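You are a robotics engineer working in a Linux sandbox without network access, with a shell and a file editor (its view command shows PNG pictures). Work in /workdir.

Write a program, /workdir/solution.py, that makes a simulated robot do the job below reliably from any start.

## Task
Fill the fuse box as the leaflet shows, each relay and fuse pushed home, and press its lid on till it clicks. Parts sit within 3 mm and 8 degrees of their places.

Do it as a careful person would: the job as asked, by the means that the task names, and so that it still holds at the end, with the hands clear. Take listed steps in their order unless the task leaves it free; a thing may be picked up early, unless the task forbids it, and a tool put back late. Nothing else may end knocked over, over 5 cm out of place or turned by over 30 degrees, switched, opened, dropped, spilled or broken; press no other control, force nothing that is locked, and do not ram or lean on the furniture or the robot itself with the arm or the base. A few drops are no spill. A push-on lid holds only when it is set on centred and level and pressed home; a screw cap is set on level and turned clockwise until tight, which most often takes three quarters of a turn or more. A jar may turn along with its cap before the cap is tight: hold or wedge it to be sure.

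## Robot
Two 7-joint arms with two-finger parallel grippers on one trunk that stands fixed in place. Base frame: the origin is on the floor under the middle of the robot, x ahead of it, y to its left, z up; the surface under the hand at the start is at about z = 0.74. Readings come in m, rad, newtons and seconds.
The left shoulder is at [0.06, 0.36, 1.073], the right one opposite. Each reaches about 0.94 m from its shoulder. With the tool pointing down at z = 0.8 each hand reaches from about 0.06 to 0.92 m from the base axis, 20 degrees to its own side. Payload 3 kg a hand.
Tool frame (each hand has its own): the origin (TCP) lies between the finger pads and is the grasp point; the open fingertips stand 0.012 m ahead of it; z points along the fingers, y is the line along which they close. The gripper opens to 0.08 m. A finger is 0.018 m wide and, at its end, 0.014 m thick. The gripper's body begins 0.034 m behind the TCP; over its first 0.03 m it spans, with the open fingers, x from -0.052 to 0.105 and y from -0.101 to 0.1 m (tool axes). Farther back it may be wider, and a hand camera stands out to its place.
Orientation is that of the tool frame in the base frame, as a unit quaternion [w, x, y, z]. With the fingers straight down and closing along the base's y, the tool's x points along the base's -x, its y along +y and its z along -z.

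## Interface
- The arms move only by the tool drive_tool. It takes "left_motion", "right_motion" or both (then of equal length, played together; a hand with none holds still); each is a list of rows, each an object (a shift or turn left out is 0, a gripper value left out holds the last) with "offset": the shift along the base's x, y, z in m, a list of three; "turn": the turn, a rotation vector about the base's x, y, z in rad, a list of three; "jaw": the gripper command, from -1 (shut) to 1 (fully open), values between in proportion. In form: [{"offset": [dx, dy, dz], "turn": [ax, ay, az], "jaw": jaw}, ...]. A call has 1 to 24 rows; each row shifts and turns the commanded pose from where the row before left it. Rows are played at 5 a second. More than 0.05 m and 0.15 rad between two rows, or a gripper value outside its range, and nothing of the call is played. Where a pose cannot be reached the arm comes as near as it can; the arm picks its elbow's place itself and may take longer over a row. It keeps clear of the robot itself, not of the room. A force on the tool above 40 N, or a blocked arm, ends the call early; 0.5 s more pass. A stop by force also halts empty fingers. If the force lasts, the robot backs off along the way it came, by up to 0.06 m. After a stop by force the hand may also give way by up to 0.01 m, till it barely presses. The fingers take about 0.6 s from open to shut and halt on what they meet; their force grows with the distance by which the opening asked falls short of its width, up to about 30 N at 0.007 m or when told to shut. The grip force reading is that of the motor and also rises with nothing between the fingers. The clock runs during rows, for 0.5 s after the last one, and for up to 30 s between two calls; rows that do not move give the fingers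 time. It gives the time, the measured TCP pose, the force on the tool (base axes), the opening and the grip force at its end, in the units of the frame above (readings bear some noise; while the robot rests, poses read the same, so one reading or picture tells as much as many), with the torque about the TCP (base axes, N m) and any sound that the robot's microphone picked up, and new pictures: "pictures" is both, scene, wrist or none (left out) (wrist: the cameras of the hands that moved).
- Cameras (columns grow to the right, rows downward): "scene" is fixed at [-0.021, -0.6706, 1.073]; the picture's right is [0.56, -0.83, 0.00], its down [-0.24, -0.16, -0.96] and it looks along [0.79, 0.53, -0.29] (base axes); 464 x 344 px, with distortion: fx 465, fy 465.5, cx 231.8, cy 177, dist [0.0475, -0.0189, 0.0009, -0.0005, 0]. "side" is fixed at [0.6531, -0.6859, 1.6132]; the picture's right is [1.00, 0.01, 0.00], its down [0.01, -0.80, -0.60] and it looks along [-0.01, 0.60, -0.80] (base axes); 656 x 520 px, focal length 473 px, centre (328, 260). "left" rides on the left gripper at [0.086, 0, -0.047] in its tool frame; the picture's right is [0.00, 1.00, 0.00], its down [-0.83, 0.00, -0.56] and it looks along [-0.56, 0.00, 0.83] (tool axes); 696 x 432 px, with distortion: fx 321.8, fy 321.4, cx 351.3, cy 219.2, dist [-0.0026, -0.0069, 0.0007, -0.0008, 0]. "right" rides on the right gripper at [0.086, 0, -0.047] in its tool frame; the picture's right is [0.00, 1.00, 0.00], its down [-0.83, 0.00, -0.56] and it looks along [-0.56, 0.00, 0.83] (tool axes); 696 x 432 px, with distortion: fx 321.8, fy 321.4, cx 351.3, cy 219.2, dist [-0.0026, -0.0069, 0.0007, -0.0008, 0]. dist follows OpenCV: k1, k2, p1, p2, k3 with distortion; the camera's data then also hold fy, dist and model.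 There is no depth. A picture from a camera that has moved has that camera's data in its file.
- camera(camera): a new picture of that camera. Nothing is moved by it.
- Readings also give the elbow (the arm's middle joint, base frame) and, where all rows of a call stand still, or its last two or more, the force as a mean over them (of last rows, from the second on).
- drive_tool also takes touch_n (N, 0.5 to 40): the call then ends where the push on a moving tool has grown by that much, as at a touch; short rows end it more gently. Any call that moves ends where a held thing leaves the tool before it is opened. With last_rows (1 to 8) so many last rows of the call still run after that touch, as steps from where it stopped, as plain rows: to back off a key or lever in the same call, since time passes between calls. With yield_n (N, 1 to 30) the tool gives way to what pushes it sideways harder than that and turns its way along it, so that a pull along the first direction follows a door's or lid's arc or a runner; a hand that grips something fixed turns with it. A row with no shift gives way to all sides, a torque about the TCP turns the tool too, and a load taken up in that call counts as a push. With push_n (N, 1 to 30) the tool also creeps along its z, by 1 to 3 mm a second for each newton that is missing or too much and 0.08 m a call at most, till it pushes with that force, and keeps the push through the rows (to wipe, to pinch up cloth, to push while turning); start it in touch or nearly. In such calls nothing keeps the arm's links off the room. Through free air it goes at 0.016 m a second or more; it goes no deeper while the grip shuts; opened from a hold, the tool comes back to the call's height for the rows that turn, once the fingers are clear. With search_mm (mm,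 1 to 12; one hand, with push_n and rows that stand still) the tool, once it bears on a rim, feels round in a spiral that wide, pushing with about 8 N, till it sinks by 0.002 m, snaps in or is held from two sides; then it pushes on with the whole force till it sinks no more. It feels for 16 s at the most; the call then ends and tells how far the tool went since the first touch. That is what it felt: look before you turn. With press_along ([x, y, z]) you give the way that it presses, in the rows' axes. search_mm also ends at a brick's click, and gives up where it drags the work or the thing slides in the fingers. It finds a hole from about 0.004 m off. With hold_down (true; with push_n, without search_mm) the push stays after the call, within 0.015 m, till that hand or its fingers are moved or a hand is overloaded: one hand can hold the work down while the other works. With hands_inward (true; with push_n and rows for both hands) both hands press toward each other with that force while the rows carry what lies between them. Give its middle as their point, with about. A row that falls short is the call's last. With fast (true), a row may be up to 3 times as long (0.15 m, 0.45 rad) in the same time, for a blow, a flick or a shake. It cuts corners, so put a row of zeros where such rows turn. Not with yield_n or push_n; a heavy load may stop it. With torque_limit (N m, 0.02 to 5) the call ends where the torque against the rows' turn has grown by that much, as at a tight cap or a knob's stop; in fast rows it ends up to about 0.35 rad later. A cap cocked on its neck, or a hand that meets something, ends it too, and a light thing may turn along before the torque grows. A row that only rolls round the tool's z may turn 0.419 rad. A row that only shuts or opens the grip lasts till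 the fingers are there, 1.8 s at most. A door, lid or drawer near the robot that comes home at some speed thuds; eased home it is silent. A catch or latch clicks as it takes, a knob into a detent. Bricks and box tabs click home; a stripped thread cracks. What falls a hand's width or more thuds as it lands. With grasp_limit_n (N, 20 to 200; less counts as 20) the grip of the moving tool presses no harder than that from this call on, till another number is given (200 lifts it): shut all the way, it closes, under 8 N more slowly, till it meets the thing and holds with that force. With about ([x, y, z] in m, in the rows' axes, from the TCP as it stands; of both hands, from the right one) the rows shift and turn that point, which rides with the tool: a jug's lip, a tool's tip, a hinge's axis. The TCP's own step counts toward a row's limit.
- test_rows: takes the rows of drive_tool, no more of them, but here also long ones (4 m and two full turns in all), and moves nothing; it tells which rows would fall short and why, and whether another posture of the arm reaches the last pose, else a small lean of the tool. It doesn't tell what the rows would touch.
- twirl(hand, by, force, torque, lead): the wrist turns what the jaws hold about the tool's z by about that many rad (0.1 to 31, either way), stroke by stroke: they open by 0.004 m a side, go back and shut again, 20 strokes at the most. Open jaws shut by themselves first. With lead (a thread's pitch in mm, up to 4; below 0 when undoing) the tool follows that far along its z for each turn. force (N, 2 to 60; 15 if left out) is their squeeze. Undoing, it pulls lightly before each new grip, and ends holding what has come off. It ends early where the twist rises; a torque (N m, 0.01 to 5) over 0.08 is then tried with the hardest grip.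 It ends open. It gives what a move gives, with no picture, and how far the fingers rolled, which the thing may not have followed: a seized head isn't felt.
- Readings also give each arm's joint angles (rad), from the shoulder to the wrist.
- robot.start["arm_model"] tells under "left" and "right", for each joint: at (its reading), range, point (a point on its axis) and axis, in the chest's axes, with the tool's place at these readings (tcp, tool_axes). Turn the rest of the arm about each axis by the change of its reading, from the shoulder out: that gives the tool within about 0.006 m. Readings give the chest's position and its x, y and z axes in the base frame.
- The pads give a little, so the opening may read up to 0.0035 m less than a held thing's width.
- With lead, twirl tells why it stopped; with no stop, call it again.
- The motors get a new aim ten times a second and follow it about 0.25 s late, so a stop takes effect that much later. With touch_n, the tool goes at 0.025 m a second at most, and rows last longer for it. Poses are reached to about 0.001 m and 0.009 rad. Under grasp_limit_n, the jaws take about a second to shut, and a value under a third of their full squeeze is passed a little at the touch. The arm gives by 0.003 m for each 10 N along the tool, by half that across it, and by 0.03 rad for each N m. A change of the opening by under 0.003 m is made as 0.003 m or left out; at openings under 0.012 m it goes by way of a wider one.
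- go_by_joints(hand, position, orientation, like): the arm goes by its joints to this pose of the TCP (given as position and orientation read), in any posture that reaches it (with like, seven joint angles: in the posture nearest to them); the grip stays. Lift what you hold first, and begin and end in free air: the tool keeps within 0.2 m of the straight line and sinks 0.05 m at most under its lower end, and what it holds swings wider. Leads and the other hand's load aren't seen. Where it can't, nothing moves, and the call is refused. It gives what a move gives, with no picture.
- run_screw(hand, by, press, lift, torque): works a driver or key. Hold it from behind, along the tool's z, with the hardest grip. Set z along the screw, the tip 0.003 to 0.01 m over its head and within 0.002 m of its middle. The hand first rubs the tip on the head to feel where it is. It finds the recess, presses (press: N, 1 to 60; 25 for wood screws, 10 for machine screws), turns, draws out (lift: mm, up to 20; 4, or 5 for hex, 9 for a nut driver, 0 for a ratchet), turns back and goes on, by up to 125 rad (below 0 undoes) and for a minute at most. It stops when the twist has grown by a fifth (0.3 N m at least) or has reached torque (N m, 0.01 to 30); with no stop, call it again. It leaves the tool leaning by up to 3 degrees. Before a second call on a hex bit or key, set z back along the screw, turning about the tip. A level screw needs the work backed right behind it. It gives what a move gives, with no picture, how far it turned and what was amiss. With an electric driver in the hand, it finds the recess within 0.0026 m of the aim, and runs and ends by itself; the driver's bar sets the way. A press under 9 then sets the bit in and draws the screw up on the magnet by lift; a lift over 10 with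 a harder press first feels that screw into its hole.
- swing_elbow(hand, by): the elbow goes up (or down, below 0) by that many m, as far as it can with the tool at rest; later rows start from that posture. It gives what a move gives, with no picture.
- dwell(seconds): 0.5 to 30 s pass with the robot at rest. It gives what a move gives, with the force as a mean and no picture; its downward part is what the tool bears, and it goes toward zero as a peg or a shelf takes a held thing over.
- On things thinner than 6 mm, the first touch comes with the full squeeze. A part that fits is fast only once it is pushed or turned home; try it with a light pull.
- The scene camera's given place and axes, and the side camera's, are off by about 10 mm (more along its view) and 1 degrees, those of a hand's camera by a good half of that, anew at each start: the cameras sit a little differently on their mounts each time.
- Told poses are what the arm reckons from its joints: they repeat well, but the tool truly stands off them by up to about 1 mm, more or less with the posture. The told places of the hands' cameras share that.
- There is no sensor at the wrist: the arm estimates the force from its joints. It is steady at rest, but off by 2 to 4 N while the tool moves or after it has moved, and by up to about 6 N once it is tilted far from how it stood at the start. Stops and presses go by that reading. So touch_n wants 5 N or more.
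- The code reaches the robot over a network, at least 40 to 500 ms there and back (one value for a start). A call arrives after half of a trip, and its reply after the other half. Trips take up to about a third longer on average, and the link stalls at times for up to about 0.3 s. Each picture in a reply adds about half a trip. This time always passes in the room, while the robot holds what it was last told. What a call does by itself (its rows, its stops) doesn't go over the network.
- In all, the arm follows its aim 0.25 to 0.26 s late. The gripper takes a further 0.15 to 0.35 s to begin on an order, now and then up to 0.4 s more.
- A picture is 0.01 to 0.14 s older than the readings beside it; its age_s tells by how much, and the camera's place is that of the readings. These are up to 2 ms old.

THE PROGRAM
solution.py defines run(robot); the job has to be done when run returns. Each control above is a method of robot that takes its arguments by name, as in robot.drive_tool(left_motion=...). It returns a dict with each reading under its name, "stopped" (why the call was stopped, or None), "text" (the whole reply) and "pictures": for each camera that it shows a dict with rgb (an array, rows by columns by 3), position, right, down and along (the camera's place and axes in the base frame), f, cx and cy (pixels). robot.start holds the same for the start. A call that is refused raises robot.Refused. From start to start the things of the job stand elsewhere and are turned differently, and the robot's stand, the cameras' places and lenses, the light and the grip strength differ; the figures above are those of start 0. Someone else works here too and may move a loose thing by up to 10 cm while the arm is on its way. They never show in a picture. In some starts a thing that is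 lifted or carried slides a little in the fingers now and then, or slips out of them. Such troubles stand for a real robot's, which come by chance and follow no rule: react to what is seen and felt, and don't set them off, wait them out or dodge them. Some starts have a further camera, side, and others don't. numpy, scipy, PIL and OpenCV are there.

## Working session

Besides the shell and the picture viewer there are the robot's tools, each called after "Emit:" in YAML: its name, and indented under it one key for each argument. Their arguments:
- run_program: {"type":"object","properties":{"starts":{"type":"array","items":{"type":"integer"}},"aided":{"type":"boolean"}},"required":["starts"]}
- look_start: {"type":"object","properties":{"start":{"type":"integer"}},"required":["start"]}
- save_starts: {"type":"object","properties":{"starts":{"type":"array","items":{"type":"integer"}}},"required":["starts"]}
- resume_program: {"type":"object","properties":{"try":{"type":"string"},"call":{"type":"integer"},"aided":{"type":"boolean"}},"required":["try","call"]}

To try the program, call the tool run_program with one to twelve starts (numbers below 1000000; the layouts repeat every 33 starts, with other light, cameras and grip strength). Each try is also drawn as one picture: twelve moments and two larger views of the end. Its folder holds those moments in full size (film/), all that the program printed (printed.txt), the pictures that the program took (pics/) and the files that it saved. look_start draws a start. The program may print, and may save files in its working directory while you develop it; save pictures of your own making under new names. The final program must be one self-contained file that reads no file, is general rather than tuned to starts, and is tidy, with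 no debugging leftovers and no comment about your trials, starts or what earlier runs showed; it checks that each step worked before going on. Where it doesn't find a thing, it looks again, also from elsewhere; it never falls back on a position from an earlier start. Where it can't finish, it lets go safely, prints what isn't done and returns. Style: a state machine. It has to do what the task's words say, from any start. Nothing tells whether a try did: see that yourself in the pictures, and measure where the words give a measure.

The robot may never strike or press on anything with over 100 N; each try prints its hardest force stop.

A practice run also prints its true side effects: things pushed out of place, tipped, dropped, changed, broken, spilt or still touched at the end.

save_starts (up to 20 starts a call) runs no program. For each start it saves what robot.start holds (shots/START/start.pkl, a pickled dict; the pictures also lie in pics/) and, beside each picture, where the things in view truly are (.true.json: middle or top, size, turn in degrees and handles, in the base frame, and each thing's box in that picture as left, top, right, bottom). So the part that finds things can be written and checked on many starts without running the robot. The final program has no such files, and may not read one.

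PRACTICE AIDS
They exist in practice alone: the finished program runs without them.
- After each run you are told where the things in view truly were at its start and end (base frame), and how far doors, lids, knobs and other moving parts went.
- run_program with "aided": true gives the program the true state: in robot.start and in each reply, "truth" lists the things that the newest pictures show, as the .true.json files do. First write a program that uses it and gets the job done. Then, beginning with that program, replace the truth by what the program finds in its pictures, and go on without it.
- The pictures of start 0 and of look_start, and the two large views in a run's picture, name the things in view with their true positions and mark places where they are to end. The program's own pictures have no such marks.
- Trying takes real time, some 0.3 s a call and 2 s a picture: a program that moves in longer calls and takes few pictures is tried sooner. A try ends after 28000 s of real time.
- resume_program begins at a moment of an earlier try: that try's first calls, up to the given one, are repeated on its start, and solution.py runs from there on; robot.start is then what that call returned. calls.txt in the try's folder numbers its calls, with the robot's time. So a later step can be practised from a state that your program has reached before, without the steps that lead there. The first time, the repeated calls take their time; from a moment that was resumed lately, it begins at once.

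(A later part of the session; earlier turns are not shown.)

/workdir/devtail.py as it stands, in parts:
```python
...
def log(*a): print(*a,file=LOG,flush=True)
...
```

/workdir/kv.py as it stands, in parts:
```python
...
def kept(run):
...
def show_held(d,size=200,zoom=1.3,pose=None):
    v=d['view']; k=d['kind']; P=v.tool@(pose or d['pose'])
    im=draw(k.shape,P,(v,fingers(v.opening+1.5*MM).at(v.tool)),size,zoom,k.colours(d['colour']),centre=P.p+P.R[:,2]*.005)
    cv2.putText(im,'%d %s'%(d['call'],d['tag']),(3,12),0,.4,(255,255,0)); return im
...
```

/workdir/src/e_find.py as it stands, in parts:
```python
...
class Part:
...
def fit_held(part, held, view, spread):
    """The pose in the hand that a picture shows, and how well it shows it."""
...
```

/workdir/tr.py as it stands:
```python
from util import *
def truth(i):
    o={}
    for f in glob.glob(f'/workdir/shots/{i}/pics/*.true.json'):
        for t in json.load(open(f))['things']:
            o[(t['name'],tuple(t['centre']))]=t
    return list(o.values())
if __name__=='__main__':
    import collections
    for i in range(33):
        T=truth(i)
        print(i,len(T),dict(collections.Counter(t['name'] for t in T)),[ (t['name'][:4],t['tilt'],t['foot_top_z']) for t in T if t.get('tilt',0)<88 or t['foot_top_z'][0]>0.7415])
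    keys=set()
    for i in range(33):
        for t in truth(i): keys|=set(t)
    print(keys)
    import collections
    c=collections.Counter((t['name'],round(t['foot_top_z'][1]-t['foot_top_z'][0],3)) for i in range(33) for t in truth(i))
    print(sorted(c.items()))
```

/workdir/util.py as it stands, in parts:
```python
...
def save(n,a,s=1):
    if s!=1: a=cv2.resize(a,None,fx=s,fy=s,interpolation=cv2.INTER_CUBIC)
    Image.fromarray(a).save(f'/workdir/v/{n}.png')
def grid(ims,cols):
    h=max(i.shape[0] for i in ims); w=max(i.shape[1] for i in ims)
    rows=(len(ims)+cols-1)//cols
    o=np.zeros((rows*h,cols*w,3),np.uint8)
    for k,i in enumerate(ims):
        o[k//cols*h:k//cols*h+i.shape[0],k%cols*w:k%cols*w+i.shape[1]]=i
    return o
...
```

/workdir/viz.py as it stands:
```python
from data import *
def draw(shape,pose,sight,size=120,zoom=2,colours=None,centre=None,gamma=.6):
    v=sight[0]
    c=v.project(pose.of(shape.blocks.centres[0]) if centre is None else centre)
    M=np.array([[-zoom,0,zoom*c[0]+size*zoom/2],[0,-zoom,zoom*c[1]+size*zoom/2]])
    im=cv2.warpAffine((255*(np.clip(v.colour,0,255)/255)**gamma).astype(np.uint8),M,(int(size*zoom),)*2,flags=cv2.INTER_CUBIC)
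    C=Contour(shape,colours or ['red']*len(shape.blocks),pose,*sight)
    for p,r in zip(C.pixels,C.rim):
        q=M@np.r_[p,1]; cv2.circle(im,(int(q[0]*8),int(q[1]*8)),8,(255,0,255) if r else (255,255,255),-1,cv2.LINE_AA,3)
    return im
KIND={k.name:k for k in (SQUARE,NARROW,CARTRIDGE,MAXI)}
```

```bash
cd /workdir && for s in 0 1 2 3 5 28; do echo == $s; grep -B1 "^offer score" runs/014_start$s/log.txt | grep '#' | sed -E 's/ +#[0-9]+ //; s/ t[0-9]+//; s/F \[[^]]*\]//' ; done | head -100
```

```text
== 0
r 13 [509.7 -60.2 934.8]  w35.4 q [-0.7, 0.3, 1.2, 2.4, 0.9, 0.4, -0.4]  
l 13 [510.5 60.9 934.7]  w35.7 q [0.3, 0.1, 0.2, 2.4, 1.3, 0.7, -0.6]  
r 13 [510.3 -59.8 936.0]  w35.4 q [0.2, 0.1, 0.2, 2.4, 1.3, 0.7, -0.6]  
l 13 [510.0 60.5 936.2]  w35.7 q [0.2, 0.1, 0.2, 2.4, 1.3, 0.7, -0.6]  
r 13 [460.0 -29.2 973.2]  w30.4 q [1.0, -0.0, -0.4, 2.5, 1.3, 0.6, -2.1]  
l 13 [459.3 30.2 972.0]  w32.2 q [2.1, -0.4, -1.5, 2.5, 1.0, 0.4, -1.9]  
l 13 [459.9 28.1 972.0]  w32.2 q [1.1, -0.0, -0.5, 2.5, 1.3, 0.6, -2.1]  
l 13 [509.7 66.6 935.0]  w20.3 q [0.2, 0.1, 0.2, 2.4, 1.3, 0.7, -0.6]  
l 13 [510.4 67.2 931.6]  w20.3 q [0.4, 0.1, 0.0, 2.4, 1.3, 0.7, -0.6]  
r 13 [510.7 -63.7 936.1]  w20.3 q [0.2, 0.1, 0.2, 2.4, 1.3, 0.7, -0.6]  
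l 13 [510.3 67.6 930.0]  w20.3 q [-0.6, 0.3, 1.0, 2.4, 1.1, 0.6, -0.6]  
r 13 [510.2 -65.7 935.0]  w20.3 q [0.2, 0.1, 0.2, 2.4, 1.3, 0.7, -0.6]  
l 13 [510.4 66.9 931.1]  w17.1 q [0.2, 0.1, 0.2, 2.4, 1.3, 0.7, -0.6]  
l 13 [511.2 66.2 931.4]  w17.1 q [0.4, 0.1, 0.1, 2.4, 1.3, 0.7, -0.6]  
l 13 [510.8 66.6 929.6]  w17.1 q [0.8, 0.2, -0.3, 2.4, 1.4, 0.8, -0.7]  
l 13 [510.3 64.0 930.7]  w17.1 q [0.2, 0.2, 0.2, 2.4, 1.3, 0.7, -0.6]  
== 1
l 13 [511.4 63.0 937.0]  w37.3 q [0.6, 0.1, -0.1, 2.4, 1.3, 0.7, -0.6]  
r 13 [510.6 -63.0 934.6]  w36.6 q [0.2, 0.1, 0.2, 2.4, 1.3, 0.7, -0.6]  
r 13 [510.8 -59.5 935.2]  w36.3 q [0.4, 0.1, 0.0, 2.4, 1.3, 0.7, -0.6]  
l 13 [509.6 62.7 933.9]  w36.0 q [-0.1, 0.2, 0.6, 2.4, 1.2, 0.6, -0.6]  
l 13 [459.0 36.8 966.6]  w32.3 q [0.8, -0.0, -0.3, 2.5, 1.4, 0.7, -2.2]  
r 13 [460.0 -34.8 972.3]  w31.0 q [1.0, -0.0, -0.4, 2.5, 1.3, 0.7, -2.1]  
l 13 [459.9 31.8 971.9]  w31.0 q [1.6, -0.0, -1.0, 2.5, 1.3, 0.6, -2.1]  
l 13 [509.7 68.5 934.5]  w20.1 q [0.2, 0.1, 0.2, 2.4, 1.3, 0.7, -0.6]  
r 13 [509.8 -65.9 933.8]  w20.1 q [-0.3, 0.2, 0.8, 2.4, 1.2, 0.6, -0.6]  
l 13 [511.6 71.6 934.6]  w20.1 q [-0.2, 0.2, 0.7, 2.4, 1.2, 0.7, -0.6]  
l 13 [459.6 31.6 971.0]  w20.1 q [0.8, -0.0, -0.2, 2.5, 1.3, 0.7, -2.1]  
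r 13 [509.5 -65.3 934.7]  w20.1 q [0.3, 0.1, 0.2, 2.4, 1.3, 0.7, -0.6]  
l 13 [511.9 65.1 930.1]  w17.2 q [0.1, 0.2, 0.4, 2.4, 1.3, 0.7, -0.6]  
l 13 [510.8 65.9 931.2]  w17.2 q [0.2, 0.2, 0.3, 2.4, 1.3, 0.7, -0.6]  
l 13 [510.4 64.6 929.6]  w16.8 q [0.3, 0.2, 0.1, 2.4, 1.3, 0.7, -0.6]  
r 13 [510.4 -65.4 932.8]  w16.8 q [-0.4, 0.2, 0.9, 2.4, 1.2, 0.6, -0.6]  
r 13 [510.7 -66.6 932.3]  w17.2 q [0.2, 0.1, 0.2, 2.4, 1.3, 0.7, -0.6]  
l 13 [510.4 65.6 929.3]  w17.2 q [0.2, 0.2, 0.2, 2.4, 1.3, 0.7, -0.6]  
== 2
r 13 [510.4 -60.3 936.9]  w35.8 q [0.2, 0.1, 0.3, 2.4, 1.2, 0.7, -0.6]  
l 13 [509.5 59.8 936.7]  w35.6 q [0.1, 0.1, 0.4, 2.4, 1.2, 0.7, -0.6]  
r 13 [509.9 -59.9 934.5]  w35.5 q [0.2, 0.1, 0.2, 2.4, 1.3, 0.7, -0.6]  
l 13 [510.7 63.8 933.7]  w35.5 q [0.2, 0.1, 0.2, 2.4, 1.3, 0.7, -0.6]  
r 13 [459.9 -30.6 972.2]  w31.5 q [-0.3, -0.0, 0.9, 2.5, 1.4, 0.7, -2.1]  
r 13 [460.4 -35.2 969.3]  w31.1 q [1.1, -0.0, -0.6, 2.5, 1.4, 0.7, -2.1]  
l 13 [460.1 30.8 973.4]  w31.5 q [1.9, -0.1, -1.3, 2.5, 1.3, 0.6, -2.1]  
r 13 [510.1 -68.0 933.2]  w20.3 q [0.2, 0.1, 0.2, 2.4, 1.3, 0.7, -0.6]  
l 13 [511.0 66.6 933.5]  w20.1 q [0.4, 0.1, 0.0, 2.4, 1.3, 0.7, -0.6]  
l 13 [459.2 30.2 970.8]  w20.1 q [2.1, -0.5, -1.5, 2.5, 0.6, 0.3, -1.7]  
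== 3
r 13 [496.2 -61.3 935.4]  w35.8 q [0.3, 0.1, 0.2, 2.4, 1.3, 0.7, -0.6]  
l 13 [493.0 62.6 936.5]  w36.4 q [-0.5, 0.2, 1.0, 2.4, 1.2, 0.6, -0.6]  
r 13 [495.1 -61.4 933.0]  w36.4 q [0.3, 0.1, 0.2, 2.4, 1.3, 0.7, -0.6]  
l 13 [494.4 62.5 934.5]  w37.4 q [0.2, 0.1, 0.3, 2.4, 1.3, 0.7, -0.6]  
r 13 [445.1 -44.7 966.4]  w31.3 q [1.3, -0.1, -0.8, 2.5, 1.5, 0.7, -2.3]  
r 13 [445.6 -32.4 972.8]  w31.3 q [1.1, -0.1, -0.5, 2.5, 1.3, 0.6, -2.1]  
l 13 [445.4 26.9 972.3]  w31.2 q [1.9, -0.2, -1.3, 2.5, 1.2, 0.5, -2.0]  
l 13 [494.2 65.4 934.9]  w20.3 q [0.3, 0.1, 0.2, 2.4, 1.3, 0.7, -0.6]  
l 13 [494.9 67.0 934.6]  w19.9 q [0.4, 0.1, 0.0, 2.4, 1.3, 0.7, -0.6]  
l 13 [495.1 68.1 934.2]  w19.9 q [0.6, 0.1, -0.2, 2.4, 1.3, 0.7, -0.6]  
r 13 [494.9 -67.3 933.0]  w20.3 q [0.5, 0.1, -0.0, 2.4, 1.3, 0.7, -0.7]  
r 13 [495.7 -65.8 933.9]  w19.9 q [0.6, 0.1, -0.1, 2.4, 1.3, 0.7, -0.6]  
l 13 [494.7 65.8 929.3]  w16.9 q [0.3, 0.1, 0.2, 2.4, 1.4, 0.7, -0.7]  
l 13 [496.9 66.9 931.4]  w17.1 q [0.4, 0.1, 0.1, 2.4, 1.3, 0.7, -0.6]  
l 13 [495.2 65.7 930.7]  w16.9 q [0.6, 0.1, -0.1, 2.4, 1.3, 0.7, -0.6]  
l 13 [494.0 64.3 929.9]  w17.1 q [0.9, 0.1, -0.4, 2.4, 1.4, 0.8, -0.7]  
l 13 [494.8 65.5 930.9]  w17.1 q [0.3, 0.1, 0.2, 2.4, 1.3, 0.7, -0.6]  
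r 13 [496.6 -67.0 932.4]  w17.3 q [0.7, 0.1, -0.2, 2.4, 1.4, 0.7, -0.7]  
== 5
r 13 [493.8 -60.7 934.6]  w35.6 q [0.6, 0.1, -0.1, 2.4, 1.3, 0.7, -0.6]  
l 13 [495.1 62.4 935.7]  w36.3 q [0.3, 0.1, 0.2, 2.4, 1.3, 0.7, -0.6]  
l 13 [496.3 59.0 934.1]  w37.3 q [0.5, 0.1, -0.0, 2.4, 1.3, 0.7, -0.6]  
l 13 [495.8 59.9 937.4]  w36.0 q [0.8, 0.1, -0.3, 2.4, 1.3, 0.7, -0.6]  
l 13 [444.7 30.3 972.4]  w31.4 q [1.2, -0.1, -0.5, 2.5, 1.3, 0.6, -2.1]  
r 13 [445.9 -33.8 970.8]  w31.4 q [1.1, -0.1, -0.5, 2.5, 1.3, 0.6, -2.1]  
l 13 [446.2 29.4 970.3]  w31.4 q [0.5, -0.0, 0.1, 2.5, 1.4, 0.6, -2.1]  
l 13 [445.6 32.2 969.2]  w20.1 q [2.1, -0.6, -1.5, 2.6, 0.3, 0.2, -1.4]  
l 13 [494.7 66.9 934.5]  w20.1 q [0.3, 0.1, 0.2, 2.4, 1.3, 0.7, -0.6]  
l 13 [496.4 67.6 933.0]  w20.1 q [0.4, 0.1, 0.0, 2.4, 1.3, 0.7, -0.6]  
l 13 [444.9 30.3 969.8]  w20.1 q [2.1, -0.6, -1.5, 2.6, 0.5, 0.2, -1.5]  
== 28
r 13 [509.7 -59.7 936.8]  w35.5 q [0.2, 0.1, 0.2, 2.4, 1.2, 0.7, -0.6]  
r 13 [511.2 -63.1 930.1]  w36.3 q [0.4, 0.2, 0.1, 2.4, 1.4, 0.7, -0.7]  
l 13 [510.0 59.1 934.3]  w35.5 q [0.3, 0.1, 0.2, 2.4, 1.3, 0.7, -0.6]  
r 13 [509.3 -60.9 935.5]  w35.5 q [-0.5, 0.2, 1.0, 2.4, 1.1, 0.6, -0.5]  
r 13 [460.9 -30.9 972.1]  w32.5 q [0.4, -0.0, 0.2, 2.5, 1.3, 0.7, -2.1]  
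r 13 [460.8 -32.8 969.4]  w31.4 q [2.1, -0.6, -1.5, 2.6, 0.4, 0.2, -1.5]  
```

```bash
cd /workdir && cat kv.py dv.py; cat runs/014_*/log.txt | grep -E "^    stopped|^    None" | sed -E 's/\((left|right) hand\)//' | cut -c1-200 | sort | uniq -c
```

```text
from viz import *
def kept(run):
    out=[]
    with open(f'runs/{run}/kept.pkl','rb') as f:
        while True:
            try: d=pickle.load(f)
            except EOFError: break
            v=View.__new__(View); v.__dict__.update(d['view'])
            for k in('tool','pose','told'): setattr(v,k,Pose(*getattr(v,k)))
            d['view']=v; d['pose']=d['pose'] and Pose(*d['pose']); d['deck']=Pose(*d['deck']); d['kind']=KIND.get(d['kind']); out.append(d)
    return out
def show_held(d,size=200,zoom=1.3,pose=None):
    v=d['view']; k=d['kind']; P=v.tool@(pose or d['pose'])
    im=draw(k.shape,P,(v,fingers(v.opening+1.5*MM).at(v.tool)),size,zoom,k.colours(d['colour']),centre=P.p+P.R[:,2]*.005)
    cv2.putText(im,'%d %s'%(d['call'],d['tag']),(3,12),0,.4,(255,255,0)); return im
if __name__=='__main__':
    K=[d for d in kept(sys.argv[1]) if d['tag'] in sys.argv[2].split(',')]
    K=K[slice(*[int(a) if a else None for a in sys.argv[3].split(':')])]
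    save('a',grid([show_held(d) for d in K],int(sys.argv[4]) if len(sys.argv)>4 else 5))
import sys,glob,pickle,importlib,os
sys.path.insert(0,'/workdir')
import util
from util import save,grid
from tr import truth
SRC=sorted(glob.glob('/workdir/src/[a-z]_*.py'))
exec(compile('\n'.join(open(f).read() for f in SRC),'/workdir/v/all.py','exec'))
open('/workdir/v/all.py','w').write('\n'.join(open(f).read() for f in SRC))
np.set_printoptions(suppress=True,linewidth=200,precision=3)
def thaw(d):
    v=View.__new__(View); v.__dict__.update(d); v.__dict__.pop('_grey',0); v.tool=Pose(*d['tool']); v.pose=v.tool@TOLD_MOUNT if d.get('pose') is None else Pose(*d['pose']); v.told=d.get('told') and Pose(*d['told']) or v.tool@TOLD_MOUNT; return v
def views(run): return [thaw(d) for d in pickle.load(open(f'/workdir/runs/{run}/views.pkl','rb'))]
def up(im): return np.ascontiguousarray(im[::-1,::-1])
     76     stopped in row 5 : it sank and bears again, or is held from two sides; the commanded pose is now the measured one e
```

```bash
cd /workdir && cat viz.py | head -40; cat > t21.py <<'E'
from kv import *
ims=[]
for run,calls in (('014_start0',(145,681)),('014_start1',(229,654)),('014_start2',(102,267)),('014_start3',(146,211)),('014_start5',(190,))):
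    for d in kept(run):
        if d['tag']=='held' and d['call'] in calls:
            part=Part(d['kind'],d['colour'],None,0)
            slid,s=fit_held(part,d['pose'],d['view'],(3,.5,4,0,10,0))
            ims+= [show_held(d,240,1.3),show_held(d,240,1.3,slid)]
save('a',grid(ims,6))
E
python t21.py
```

```text
from data import *
def draw(shape,pose,sight,size=120,zoom=2,colours=None,centre=None,gamma=.6):
    v=sight[0]
    c=v.project(pose.of(shape.blocks.centres[0]) if centre is None else centre)
    M=np.array([[-zoom,0,zoom*c[0]+size*zoom/2],[0,-zoom,zoom*c[1]+size*zoom/2]])
    im=cv2.warpAffine((255*(np.clip(v.colour,0,255)/255)**gamma).astype(np.uint8),M,(int(size*zoom),)*2,flags=cv2.INTER_CUBIC)
    C=Contour(shape,colours or ['red']*len(shape.blocks),pose,*sight)
    for p,r in zip(C.pixels,C.rim):
        q=M@np.r_[p,1]; cv2.circle(im,(int(q[0]*8),int(q[1]*8)),8,(255,0,255) if r else (255,255,255),-1,cv2.LINE_AA,3)
    return im
KIND={k.name:k for k in (SQUARE,NARROW,CARTRIDGE,MAXI)}
```

View /workdir/v/a.png

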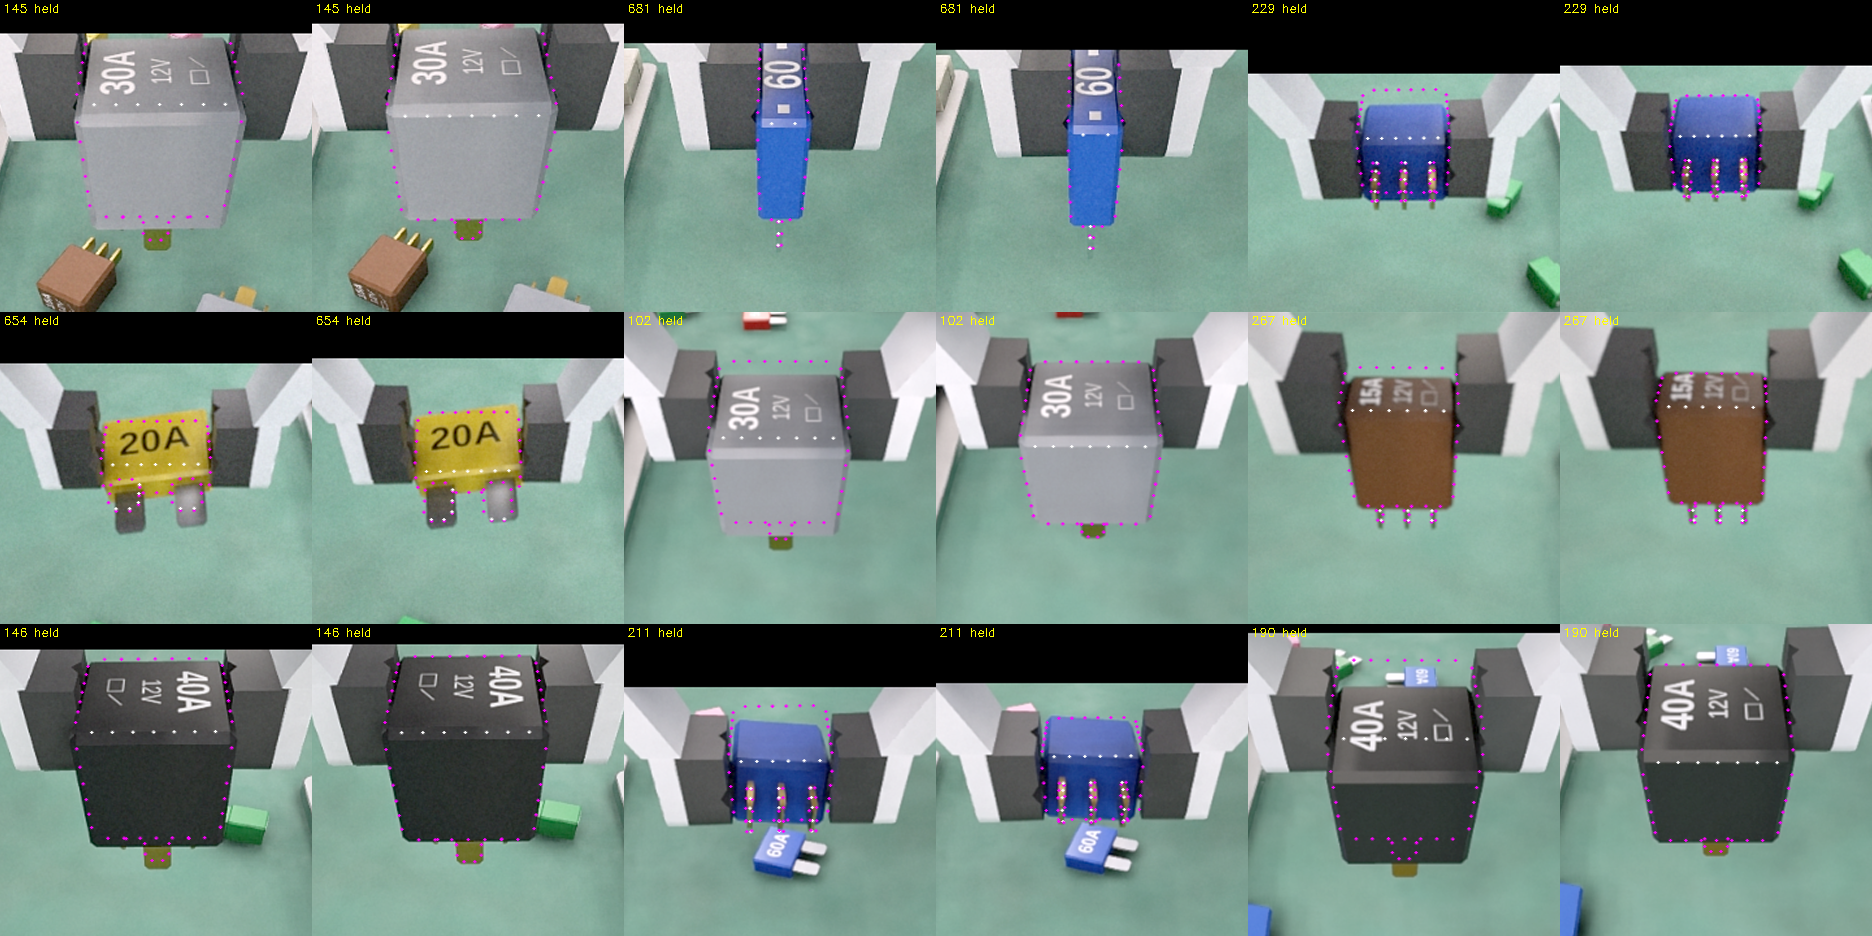

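```bash
cd /workdir && cat > lg2.py <<'E'
import sys,re,glob,numpy as np
np.set_printoptions(suppress=True,linewidth=200,precision=1,formatter={'float':lambda x:'%5.1f'%x})
def arrs(l): return [np.array(a.split(),float) for a in re.findall(r'\[([^]]*)\]',l)]
rows=[]
for f in sorted(sum((glob.glob(f'runs/{r}*/log.txt') for r in sys.argv[1].split(',')),[])):
    H=[]
    for l in open(f):
        if l.startswith('== HAND_OVER'): H=[]
        if l.startswith('held'): H.append(l)
        if l.startswith('offer score'): sc=l.split()[-1]
        if l.startswith('offered'): off=arrs(l)[0]
        if l.startswith('take'): tk=arrs(l)[0]
        if l.startswith('IN ') and sys.argv[2] in l:
            a=arrs(l); side=1 if 'left' in l else -1
            res=a[1]; h=arrs(H[-1])
            # error of belief in the tool frame: where the part truly is minus believed
            err=np.array([-res[1]*side,res[0]*side,res[2]])
            print(f[5:16].ljust(11),l.split()[1][:5].ljust(5),l.split()[2][:3],'LR'[side<0],'giver',arrs(H[0])[0],'off',sc,off,'take',tk,'held',H[-1].split()[1],h[0],'err',err,'' if 'True' in l else 'NOSNAP')
E
python lg2.py 014 square; python lg2.py 014 narrow
```

```text
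014_start0/ black squ R giver [ -0.8   0.1   0.0] off 0.59 [ -0.6  -1.7  -0.4] take [  0.5  -0.3  -0.8] held 0.64 [ -0.2   0.6   1.0] err [  1.6   0.2   0.1] 
014_start0/ grey  squ L giver [  0.3  -0.0   0.5] off 0.53 [  0.9  -2.9   0.2] take [  0.2  -0.3  -0.8] held 0.47 [  0.5   0.3   3.1] err [  0.7   0.3   1.4] 
014_start0/ black squ R giver [ -0.2   0.1   0.8] off 0.61 [ -0.6  -3.9  -0.4] take [  0.0   0.5  -0.1] held 0.63 [  1.0   0.2   0.6] err [  2.5   0.0  -0.8] 
014_start0/ grey  squ L giver [ -1.0  -0.1  -0.4] off 0.51 [  0.7  -3.1   0.1] take [ -0.4   0.0   0.4] held 0.58 [  0.6   0.4   2.4] err [  2.1  -0.3  -1.5] 
014_start1/ black squ L giver [ -0.6  -0.2   0.5] off 0.74 [  0.8   0.2  -0.8] take [  0.3  -0.5  -0.3] held 0.66 [ -0.7  -0.5  -0.8] err [  0.6  -0.1   1.1] 
014_start1/ grey  squ R giver [ -1.0   0.1   0.2] off 0.62 [ -0.3  -1.4   0.2] take [ -0.3  -0.3   0.3] held 0.64 [  0.2  -0.4   1.5] err [  0.6   0.2  -0.1] 
014_start1/ black squ R giver [ -0.3  -0.3  -0.2] off 0.58 [  0.7  -2.3  -0.1] take [ -1.2   0.0   0.2] held 0.74 [ -0.3   0.3   3.8] err [  3.0  -0.8  -1.0] 
014_start1/ grey  squ L giver [ -1.5  -0.1   1.3] off 0.71 [  0.1  -0.7   0.8] take [ -0.6   0.2  -0.9] held 0.65 [ -0.6  -0.0  -0.2] err [ -0.6   0.5   1.2] 
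014_start2/ black squ R giver [ -1.2  -0.0   1.7] off 0.42 [ -0.5  -3.0  -0.1] take [  0.6   1.1   0.6] held 0.70 [  0.1   0.4   4.4] err [  3.3   0.1  -1.2] 
014_start2/ grey  squ L giver [ -0.9   0.0   0.4] off 0.54 [  0.3  -3.4   0.2] take [ -0.5  -0.6  -0.4] held 0.46 [  0.4   0.5   4.7] err [  0.7  -0.1   0.8] 
014_start2/ black squ R giver [ -0.5   0.1   0.8] off 0.45 [  1.9  -3.0   0.3] take [  0.7   0.3  -0.1] held 0.66 [ -0.1   0.4   2.9] err [  3.1  -0.5  -1.0] 
014_start2/ grey  squ L giver [ -0.5  -0.0   0.4] off 0.65 [  0.4  -0.0   0.3] take [  0.8   0.4   0.6] held 0.64 [  0.1   0.2   0.2] err [  0.1   0.8   1.0] 
014_start28 black squ R giver [  0.1   0.0  -0.2] off 0.56 [ -0.3  -1.7  -0.1] take [  0.7   0.3  -0.5] held 0.70 [ -0.3   0.2   2.1] err [  2.4  -0.7  -0.7] 
014_start28 grey  squ R giver [  1.2   0.3   0.2] off 0.67 [ -1.4  -0.8  -0.2] take [ -0.5   0.4  -0.3] held 0.67 [  0.3   0.0  -0.3] err [  0.6  -0.6   0.6] 
014_start28 black squ L giver [ -0.3  -0.3   0.1] off 0.52 [  0.7  -3.4  -0.3] take [  0.2  -0.1  -0.1] held 0.72 [  0.8  -0.3   2.2] err [  2.4   0.4  -0.3] 
014_start28 grey  squ R giver [ -0.3   0.1  -0.5] off 0.69 [ -0.1  -1.5  -0.2] take [ -0.4   0.7   0.6] held 0.66 [  0.2  -0.0  -0.1] err [ -0.2   0.8   1.3] 
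014_start3/ black squ R giver [ -0.5  -0.1   0.8] off 0.57 [ -0.3  -3.0  -0.0] take [ -0.2  -0.1  -0.2] held 0.76 [  0.5   0.4   2.4] err [  2.5  -0.1  -0.2] 
014_start3/ grey  squ L giver [ -0.3  -0.1   0.4] off 0.49 [  1.2  -0.8   0.3] take [ -0.4   0.8  -0.5] held 0.62 [  0.2   0.0  -0.7] err [ -0.4  -0.2   1.2] 
014_start3/ black squ R giver [  1.0   0.2   0.2] off 0.61 [ -0.6  -3.9  -0.1] take [  0.1  -0.1   0.3] held 0.60 [  0.3  -0.2   1.7] err [  1.5   0.3  -0.1] 
014_start3/ grey  squ L giver [ -0.8  -0.1   0.3] off 0.48 [  1.0  -0.2   0.2] take [  0.7   0.0   0.1] held 0.61 [  0.4   0.0  -0.2] err [ -0.4   0.6   0.9] 
014_start5/ black squ R giver [  1.0   0.2  -0.7] off 0.53 [ -1.6   0.1  -0.2] take [ -0.7   0.4  -0.2] held 0.67 [ -0.8   0.3  -0.6] err [  0.7   0.0   0.9] 
014_start5/ grey  squ L giver [ -0.4  -0.0   0.5] off 0.55 [  0.9   0.2   0.6] take [  0.3  -0.2  -0.4] held 0.66 [  0.1   0.0   0.5] err [ -0.1  -0.4   0.9] 
014_start5/ black squ L giver [ -0.5   0.1   0.5] off 0.49 [  1.9  -4.4  -0.0] take [  0.3   0.5  -0.1] held 0.58 [  0.5   0.0   6.8] err [  2.4  -0.6   0.8] NOSNAP
014_start5/ grey  squ L giver [ -0.0   0.0   0.1] off 0.50 [  1.3   0.3   0.6] take [ -0.4   0.5   0.1] held 0.67 [ -0.5   0.1   1.9] err [  0.7   0.0   0.7] 
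014_start0/ blue  nar R giver [ -0.0  -0.0  -1.5] off 0.78 [ -0.7   1.7   0.5] take [ -0.1   0.5  -0.0] held 0.77 [  0.2  -0.1  -1.8] err [  1.9   1.7   0.2] 
014_start0/ brown nar L giver [ -2.0  -0.4   0.3] off 0.72 [  0.1   0.6  -0.1] take [  0.1  -0.8  -0.2] held 0.66 [ -1.1   0.2   1.7] err [ -0.2  -1.0   0.4] 
014_start0/ blue  nar L giver [ -0.0  -0.0  -0.7] off 0.79 [  0.2   1.4   0.4] take [ -0.9  -0.1  -0.8] held 0.72 [  0.7   0.1  -1.4] err [ -0.4  -1.1   0.3] 
014_start1/ blue  nar L giver [  3.3  -0.1  -0.0] off 0.79 [  0.7   1.1   0.7] take [  0.3  -0.1   0.7] held 0.75 [  0.4   0.1  -0.5] err [ -0.5   0.7   0.8] 
014_start1/ brown nar R giver [ -2.4   0.0   0.9] off 0.83 [ -0.1  -0.4  -0.1] take [  0.1   0.6   0.0] held 0.72 [ -0.6  -0.1   1.5] err [  1.1  -0.3   0.5] 
014_start1/ blue  nar L giver [ -2.3  -0.2   0.1] off 0.80 [  0.8   0.8   0.5] take [ -0.0   0.3   0.4] held 0.75 [  0.2   0.2  -0.6] err [ -0.4   0.0   0.4] 
014_start2/ blue  nar R giver [ -1.4  -0.1  -1.0] off 0.76 [ -1.2   1.6   0.6] take [ -0.3   0.3  -0.7] held 0.72 [  0.2  -0.0  -1.2] err [ -0.3  -0.7   1.7] 
014_start2/ brown nar R giver [ -2.4   0.0   1.2] off 0.67 [  0.1   0.7   0.2] take [ -0.1   0.9  -0.1] held 0.51 [ -0.2   0.3   0.9] err [  1.2  -0.2   2.3] NOSNAP
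014_start2/ blue  nar L giver [ -1.1  -0.2  -0.5] off 0.79 [  0.3   0.6   0.3] take [ -0.3  -0.1  -0.7] held 0.73 [  0.4   0.1   0.1] err [  0.0  -0.1   0.5] 
014_start28 blue  nar R giver [ -1.2   0.1  -0.8] off 0.72 [ -0.4   0.7   0.2] take [  1.0   0.5   0.3] held 0.77 [  0.2  -0.1  -0.4] err [  0.6   0.1   0.9] 
014_start3/ blue  nar R giver [ -1.3  -0.1   1.9] off 0.65 [  0.3   0.4   0.2] take [ -0.6   0.3   0.1] held 0.80 [  0.8   0.0  -1.9] err [  0.2   0.2   0.4] 
014_start3/ brown nar R giver [ -2.4  -0.0   1.0] off 0.71 [  0.5  -0.1   0.1] take [ -0.2   0.8   0.5] held 0.76 [ -1.0  -0.1   2.1] err [  1.7  -0.1   0.2] 
014_start3/ blue  nar L giver [  0.0  -0.1  -1.4] off 0.78 [  1.4   1.2   0.4] take [  0.7  -0.1  -0.5] held 0.74 [  0.6   0.3  -1.6] err [ -0.8   0.4   0.9] 
014_start5/ blue  nar L giver [ -1.3   0.1  -0.5] off 0.78 [  0.2   1.3   0.5] take [  0.5   0.1   0.2] held 0.72 [  0.4  -0.0  -0.1] err [  0.7   0.3   3.2] 
014_start5/ brown nar R giver [ -1.5   0.0   0.6] off 0.68 [ -0.0   0.1   0.1] take [ -0.0  -0.2  -0.4] held 0.76 [ -1.1   0.0   2.5] err [  0.5  -0.1   0.1] 
014_start5/ blue  nar L giver [  0.9   0.1   0.1] off 0.78 [  0.0   1.6   0.4] take [  0.7   0.2   0.3] held 0.67 [  0.4  -0.1  -0.1] err [  0.3   0.7   0.8] 
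```

```bash
cd /workdir && python kv.py 014_start2 offer 0:10 5
```

```text
(no output)
```

View /workdir/v/a.png

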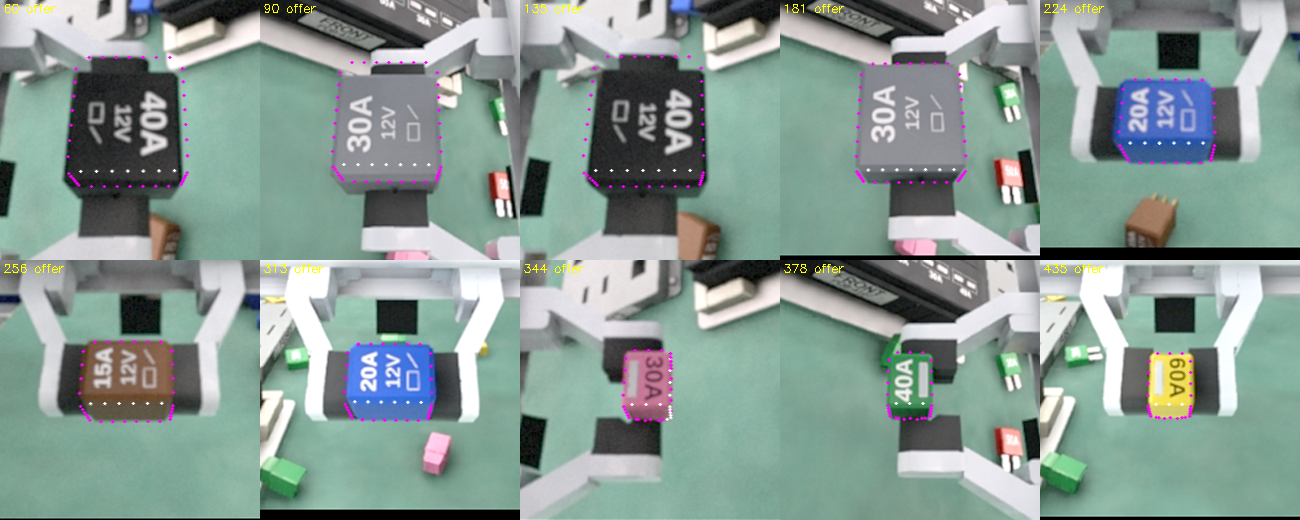

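```bash
cd /workdir && grep -n -B14 -A8 "INT PUT_DOWN 263" runs/014_start5/log.txt | cut -c1-300; grep -n -B8 -A3 "DRAG car True \[95" runs/014_start5/log.txt | cut -c1-330; grep -n -B12 -A3 "INT PICK 544" runs/014_start5/log.txt | cut -c1-260;  grep -n -B12 -A3 "EMPTY 393" runs/014_start1/log.txt | cut -c1-260; grep -B8 -A12 "LIDMOVED" runs/014_start1/log.txt | cut -c1-220
```

```text
319-== APPROACH 484.8 blue narrow relay (socket at 0, 95 mm)
320-      #255 l 5 t487 [476.2 25.5 823.9] F [-0.400 -1.7 -0.300] w32.0 q [1.3, 0.4, -0.5, 2.4, 0.1, 0.0, -0.7]  
321-seen 0.88 [-0.248 0.522 -0.561] [0.688 -2.4 -0.707] [0.481 0.025 0.752]
322-== PICK 486.6 blue narrow relay (socket at 0, 95 mm)
323-grasp left False 5.0 0.037000000000000005 0.049 [-2.3 -22.5 0.0]
324-      #257 l 15 t492 [477.0 31.7 803.4] F [-0.200 -0.700 0.100] w48.8 q [1.2, 0.5, -0.6, 2.4, -0.7, -0.0, -1.7]  
325-      #258 l 1 t493 [476.3 30.7 785.7] F [0.0 0.400 0.700] w48.8 q [1.2, 0.6, -0.6, 2.4, -0.7, -0.1, -1.6]  
326-      #259 l 1 t494 [477.3 31.5 786.3] F [0.0 0.100 0.200] w48.8 q [1.2, 0.6, -0.6, 2.4, -0.7, -0.1, -1.6]  
327-      #260 l 10 t497 [477.8 31.8 759.2] F [-0.500 0.0 1.6] w48.8 q [1.2, 0.7, -0.6, 2.4, -0.7, -0.1, -1.6]  
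328-descend [0.747 0.466 -0.014] None
329-      #261 l 1 t499 [477.8 31.6 759.4] F [-0.600 -0.100 1.400] w36.3 q [1.2, 0.7, -0.6, 2.4, -0.7, -0.1, -1.6]  
330-      #262 l 4 t500 [477.8 31.7 819.4] F [-0.900 -0.300 -1.100] w36.3 q [1.2, 0.4, -0.5, 2.4, -0.7, 0.0, -1.7]  
331-== PUT_DOWN 500.1 blue narrow relay (socket at 0, 95 mm)
332-      #263 l 4 t502 [389.0 -30.3 816.1] F [1.200 -0.300 1.8] w0.0 q [0.7, 0.4, 0.1, 2.4, -0.1, 0.4, -2.1] stopped in row 4 (left hand): the held thing left the tool; the commanded pose is now the measured one 
333:INT PUT_DOWN 263 the held thing left the tool; 
334-== RECOVER 502.1 blue narrow relay (socket at 0, 95 mm)
335-== SEARCH 502.1 blue narrow relay (socket at 0, 95 mm)
336-      #264 l 22 t503 [388.4 -8.2 821.9] F [0.200 -2.0 -0.600] w0.0 q [0.7, 0.3, 0.1, 2.4, -0.1, 0.4, -2.1] stopped in row 1 (left hand): the held thing left the tool; the commanded pose is now the measured one 
337-INT SEARCH 264 the held thing left the tool; 
338-== RECOVER 502.9 blue narrow relay (socket at 0, 95 mm)
339-      #265 l 1 t504 [388.0 -7.6 851.7] F [-0.200 -1.300 0.900] w0.0 q [0.7, 0.2, 0.1, 2.4, -0.1, 0.5, -2.1]  
340-== CHOOSE 503.8 blue narrow relay (socket at 0, 95 mm)
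341-== APPROACH 503.8 blue narrow relay (socket at 0, 95 mm)
55-seen 0.86 [-0.146 0.034 -0.222] [1.9 -2.5 -1.9] [0.601 -0.200 0.746]
56-== DRAG 146.7 black square relay (socket at 44, 81 mm)
57-      #64 r 12 t153 [602.5 -201.2 805.8] F [0.500 0.600 0.100] w0.0 q [0.2, 0.5, 0.0, 2.2, -0.0, 0.5, 0.3]  
58-      #65 r 1 t154 [602.6 -201.3 787.6] F [0.800 0.0 0.200] w0.0 q [0.2, 0.5, 0.0, 2.1, -0.0, 0.5, 0.3]  
59-      #66 r 1 t155 [601.7 -200.8 790.6] F [0.900 0.100 -1.5] w0.0 q [0.2, 0.5, 0.0, 2.2, -0.0, 0.5, 0.3]  
60-      #67 r 12 t158 [601.9 -200.4 764.3] F [0.600 -1.7 -0.200] w0.0 q [0.2, 0.6, 0.0, 2.1, -0.0, 0.4, 0.3] stopped in row 12 (right hand): the force on the tool changed by as much as was asked; the commanded pose now lies on the row's line, as far along as the tool got 
61-descend [0.249 -0.065 0.113] stopped in row 12 (right hand): the force on the tool changed by as much as was asked; the commanded pose now lies on the row's line, as far along as the tool got
62-      #68 r 21 t159 [608.8 -199.2 764.7] F [1.000 -0.600 -1.5] w0.0 q [0.2, 0.6, 0.0, 2.1, -0.0, 0.4, 0.3] stopped in row 3 (right hand): the force on the tool passed its limit at 40 N (the readings are from after the stop); the commanded pose is now the measured one 
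63:DRAG car True [95.0 0.0] [6.0 1.000] 20
64-      #69 r 2 t160 [608.2 -199.7 824.1] F [0.300 1.200 -0.800] w0.0 q [0.2, 0.5, 0.0, 2.1, -0.0, 0.5, 0.3]  
65-== SEARCH 160.5 black square relay (socket at 44, 81 mm)
66-      #70 r 3 t162 [609.4 -199.8 955.0] F [0.800 1.300 -0.100] w79.9 q [0.2, 0.3, 0.1, 1.9, 0.0, 1.2, 0.3]  
718-seen 0.90 [0.076 -0.249 0.0] [0.0 0.0 -0.875] [0.438 -0.098 0.746]
719-== PICK 997.4 pink cartridge fuse (socket at 0, -71 mm)
720-grasp right False 0.0 0.014 0.026000000000000002 [0.0 -0.0 0.0]
721-      #537 r 1 t1000 [437.0 -98.8 799.6] F [1.9 0.600 -0.700] w25.1 q [0.3, 0.3, 0.3, 2.5, -0.3, 0.3, 0.2]  
722-      #538 r 1 t1001 [436.8 -98.8 781.6] F [0.700 -0.100 -0.900] w25.1 q [0.3, 0.4, 0.3, 2.5, -0.3, 0.3, 0.2]  
723-      #539 r 1 t1001 [438.5 -98.5 781.5] F [0.400 -0.300 -1.000] w25.1 q [0.3, 0.4, 0.3, 2.5, -0.3, 0.3, 0.2]  
724-      #540 r 1 t1002 [437.4 -97.9 781.5] F [0.600 -0.800 -1.000] w25.1 q [0.3, 0.4, 0.3, 2.5, -0.3, 0.3, 0.2]  
725-      #541 r 1 t1003 [438.3 -98.6 781.5] F [0.800 -0.500 -1.7] w25.1 q [0.3, 0.4, 0.3, 2.5, -0.3, 0.3, 0.2]  
726-      #542 r 9 t1006 [438.2 -99.3 754.3] F [1.000 0.0 -0.300] w25.1 q [0.3, 0.5, 0.2, 2.5, -0.4, 0.2, 0.3]  
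727-descend [0.444 -0.814 -0.334] None
728-      #543 r 1 t1007 [438.2 -99.3 754.3] F [1.000 0.0 -0.400] w12.9 q [0.3, 0.5, 0.2, 2.5, -0.4, 0.2, 0.3]  
729-      #544 r 4 t1008 [437.5 -99.2 815.3] F [2.2 0.200 -0.700] w0.0 q [0.2, 0.3, 0.3, 2.5, -0.3, 0.4, 0.2] stopped in row 4 (right hand): the held thing left the tool; the commanded pose is now the measured one 
730:INT PICK 544 the held thing left the tool; 
731-== RECOVER 1008.3 pink cartridge fuse (socket at 0, -71 mm)
732-== SEARCH 1008.3 pink cartridge fuse (socket at 0, -71 mm)
733-      #545 r 6 t1010 [447.4 -93.9 955.1] F [1.5 -0.100 -1.000] w79.9 q [0.2, 0.0, 0.4, 2.3, 0.1, 1.0, 0.5]  
513-seen 0.91 [11.8 -2.1 11.5] [-123.4 29.2 126.8] [0.452 -0.093 0.758]
514-== PICK 727.7 pink cartridge fuse (socket at 0, 4 mm)
515-grasp right False 0.0 0.012 0.024 [0.0 -0.0 0.0]
516-      #386 r 13 t732 [451.4 -94.1 806.8] F [0.900 1.000 -1.200] w23.1 q [0.7, 0.3, -0.1, 2.5, 0.1, 0.3, -0.8]  
517-      #387 r 1 t733 [452.1 -93.7 788.6] F [-0.200 1.000 0.400] w23.1 q [0.7, 0.4, -0.1, 2.5, 0.1, 0.3, -0.8]  
518-      #388 r 1 t734 [451.6 -92.8 789.7] F [-0.600 1.300 -0.700] w23.1 q [0.7, 0.4, -0.1, 2.5, 0.1, 0.3, -0.8]  
519-      #389 r 1 t734 [453.1 -93.3 789.5] F [-0.900 1.300 -0.700] w23.1 q [0.7, 0.4, -0.1, 2.5, 0.1, 0.3, -0.8]  
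520-      #390 r 1 t735 [451.6 -93.0 789.5] F [-0.200 0.600 -0.100] w23.1 q [0.7, 0.4, -0.1, 2.5, 0.1, 0.3, -0.8]  
521-      #391 r 9 t738 [451.4 -92.3 764.9] F [-1.300 0.300 0.500] w23.1 q [0.7, 0.4, -0.1, 2.4, 0.1, 0.3, -0.8] stopped in row 9 (right hand): the force on the tool changed by as much as was asked; the commanded pose now lies on the row's line, as far along a
522-descend [-0.872 0.507 2.2] stopped in row 9 (right hand): the force on the tool changed by as much as was asked; the commanded pose now lies on the row's line, as far along as the tool got
523-      #392 r 1 t740 [451.3 -92.4 764.9] F [-1.300 -0.100 -0.100] w0.0 q [0.7, 0.4, -0.1, 2.4, 0.1, 0.3, -0.8]  
524-      #393 r 4 t741 [451.4 -92.8 824.9] F [-1.100 0.800 -1.300] w0.0 q [0.7, 0.3, -0.1, 2.5, 0.1, 0.4, -0.8]  
525:EMPTY 393
526-== SEARCH 741.0 pink cartridge fuse (socket at 0, 4 mm)
527-      #394 r 11 t744 [455.6 -91.9 956.4] F [-0.200 1.9 -1.400] w79.9 q [0.8, 0.1, -0.2, 2.3, 0.2, 1.0, 0.4]  
528-      #396 r 10 t747 [447.2 -107.9 955.9] F [0.500 0.700 -0.400] w79.9 q [0.8, -0.0, -0.2, 2.4, -0.1, 0.9, -0.5]  
== FIND_LID 1600.3 orange maxi fuse (socket at -44, -90 mm)
      #856 r 21 t1605 [740.9 -208.3 1002.6] F [-0.400 1.6 -1.400] w79.9 q [0.3, 0.7, -0.2, 1.1, 0.2, 1.6, 0.1]  
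      #858 r 10 t1608 [784.6 -216.2 1000.7] F [-1.200 0.200 -1.100] w79.9 q [0.3, 0.8, -0.1, 1.1, -0.1, 1.4, -1.0]  
      #860 r 16 t1613 [782.2 -164.8 997.7] F [-1.000 0.800 -0.300] w79.9 q [0.4, 0.8, -0.3, 1.1, 0.3, 1.3, 0.9]  
lid (array([0.875, -0.177, 0.739]), 41.372373478668834)
== TAKE_LID 1612.6 orange maxi fuse (socket at -44, -90 mm)
      #862 r 13 t1616 [872.8 -177.5 854.4] F [-1.100 1.100 -0.600] w79.9 q [0.1, 1.0, 0.1, 1.1, 0.2, 0.6, -0.7]  
lid near 0.2717104444546214 [4.0 0.650 -0.178]
LIDMOVED 863
      #864 r 1 t1618 [872.5 -178.1 854.2] F [-1.100 0.600 -0.400] w79.9 q [0.1, 1.0, 0.1, 1.1, 0.2, 0.6, -0.7]  
== FIND_LID 1617.8 orange maxi fuse (socket at -44, -90 mm)
      #865 r 8 t1620 [742.9 -207.1 1002.4] F [0.100 1.7 -0.200] w79.9 q [0.3, 0.8, -0.2, 1.1, 0.2, 1.6, 0.1]  
      #867 r 10 t1623 [786.4 -214.6 1001.1] F [-1.400 0.100 -0.600] w79.9 q [0.3, 0.8, -0.0, 1.1, -0.1, 1.4, -1.0]  
      #869 r 16 t1628 [784.2 -163.8 997.7] F [0.500 -0.800 -1.000] w79.9 q [0.4, 0.8, -0.3, 1.1, 0.3, 1.3, 0.9]  
lid (array([0.875, -0.177, 0.739]), 41.2524032294127)
== TAKE_LID 1627.5 orange maxi fuse (socket at -44, -90 mm)
      #871 r 13 t1632 [871.6 -177.4 853.7] F [-1.000 1.9 0.600] w79.9 q [0.1, 1.0, 0.1, 1.1, 0.2, 0.6, -0.7]  
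lid near 0.2701927673744638 [3.9 0.234 -0.045]
      #873 r 1 t1633 [871.5 -177.9 839.2] F [-0.700 0.900 -0.500] w79.9 q [0.1, 1.1, 0.2, 1.1, 0.2, 0.6, -0.7]  
      #874 r 1 t1634 [871.8 -178.2 820.3] F [-1.000 1.300 0.400] w79.9 q [0.1, 1.1, 0.2, 1.1, 0.2, 0.6, -0.7]  
      #875 r 1 t1635 [874.8 -176.9 826.8] F [-0.500 1.400 -0.600] w79.9 q [0.1, 1.1, 0.2, 1.1, 0.2, 0.6, -0.7]  
```

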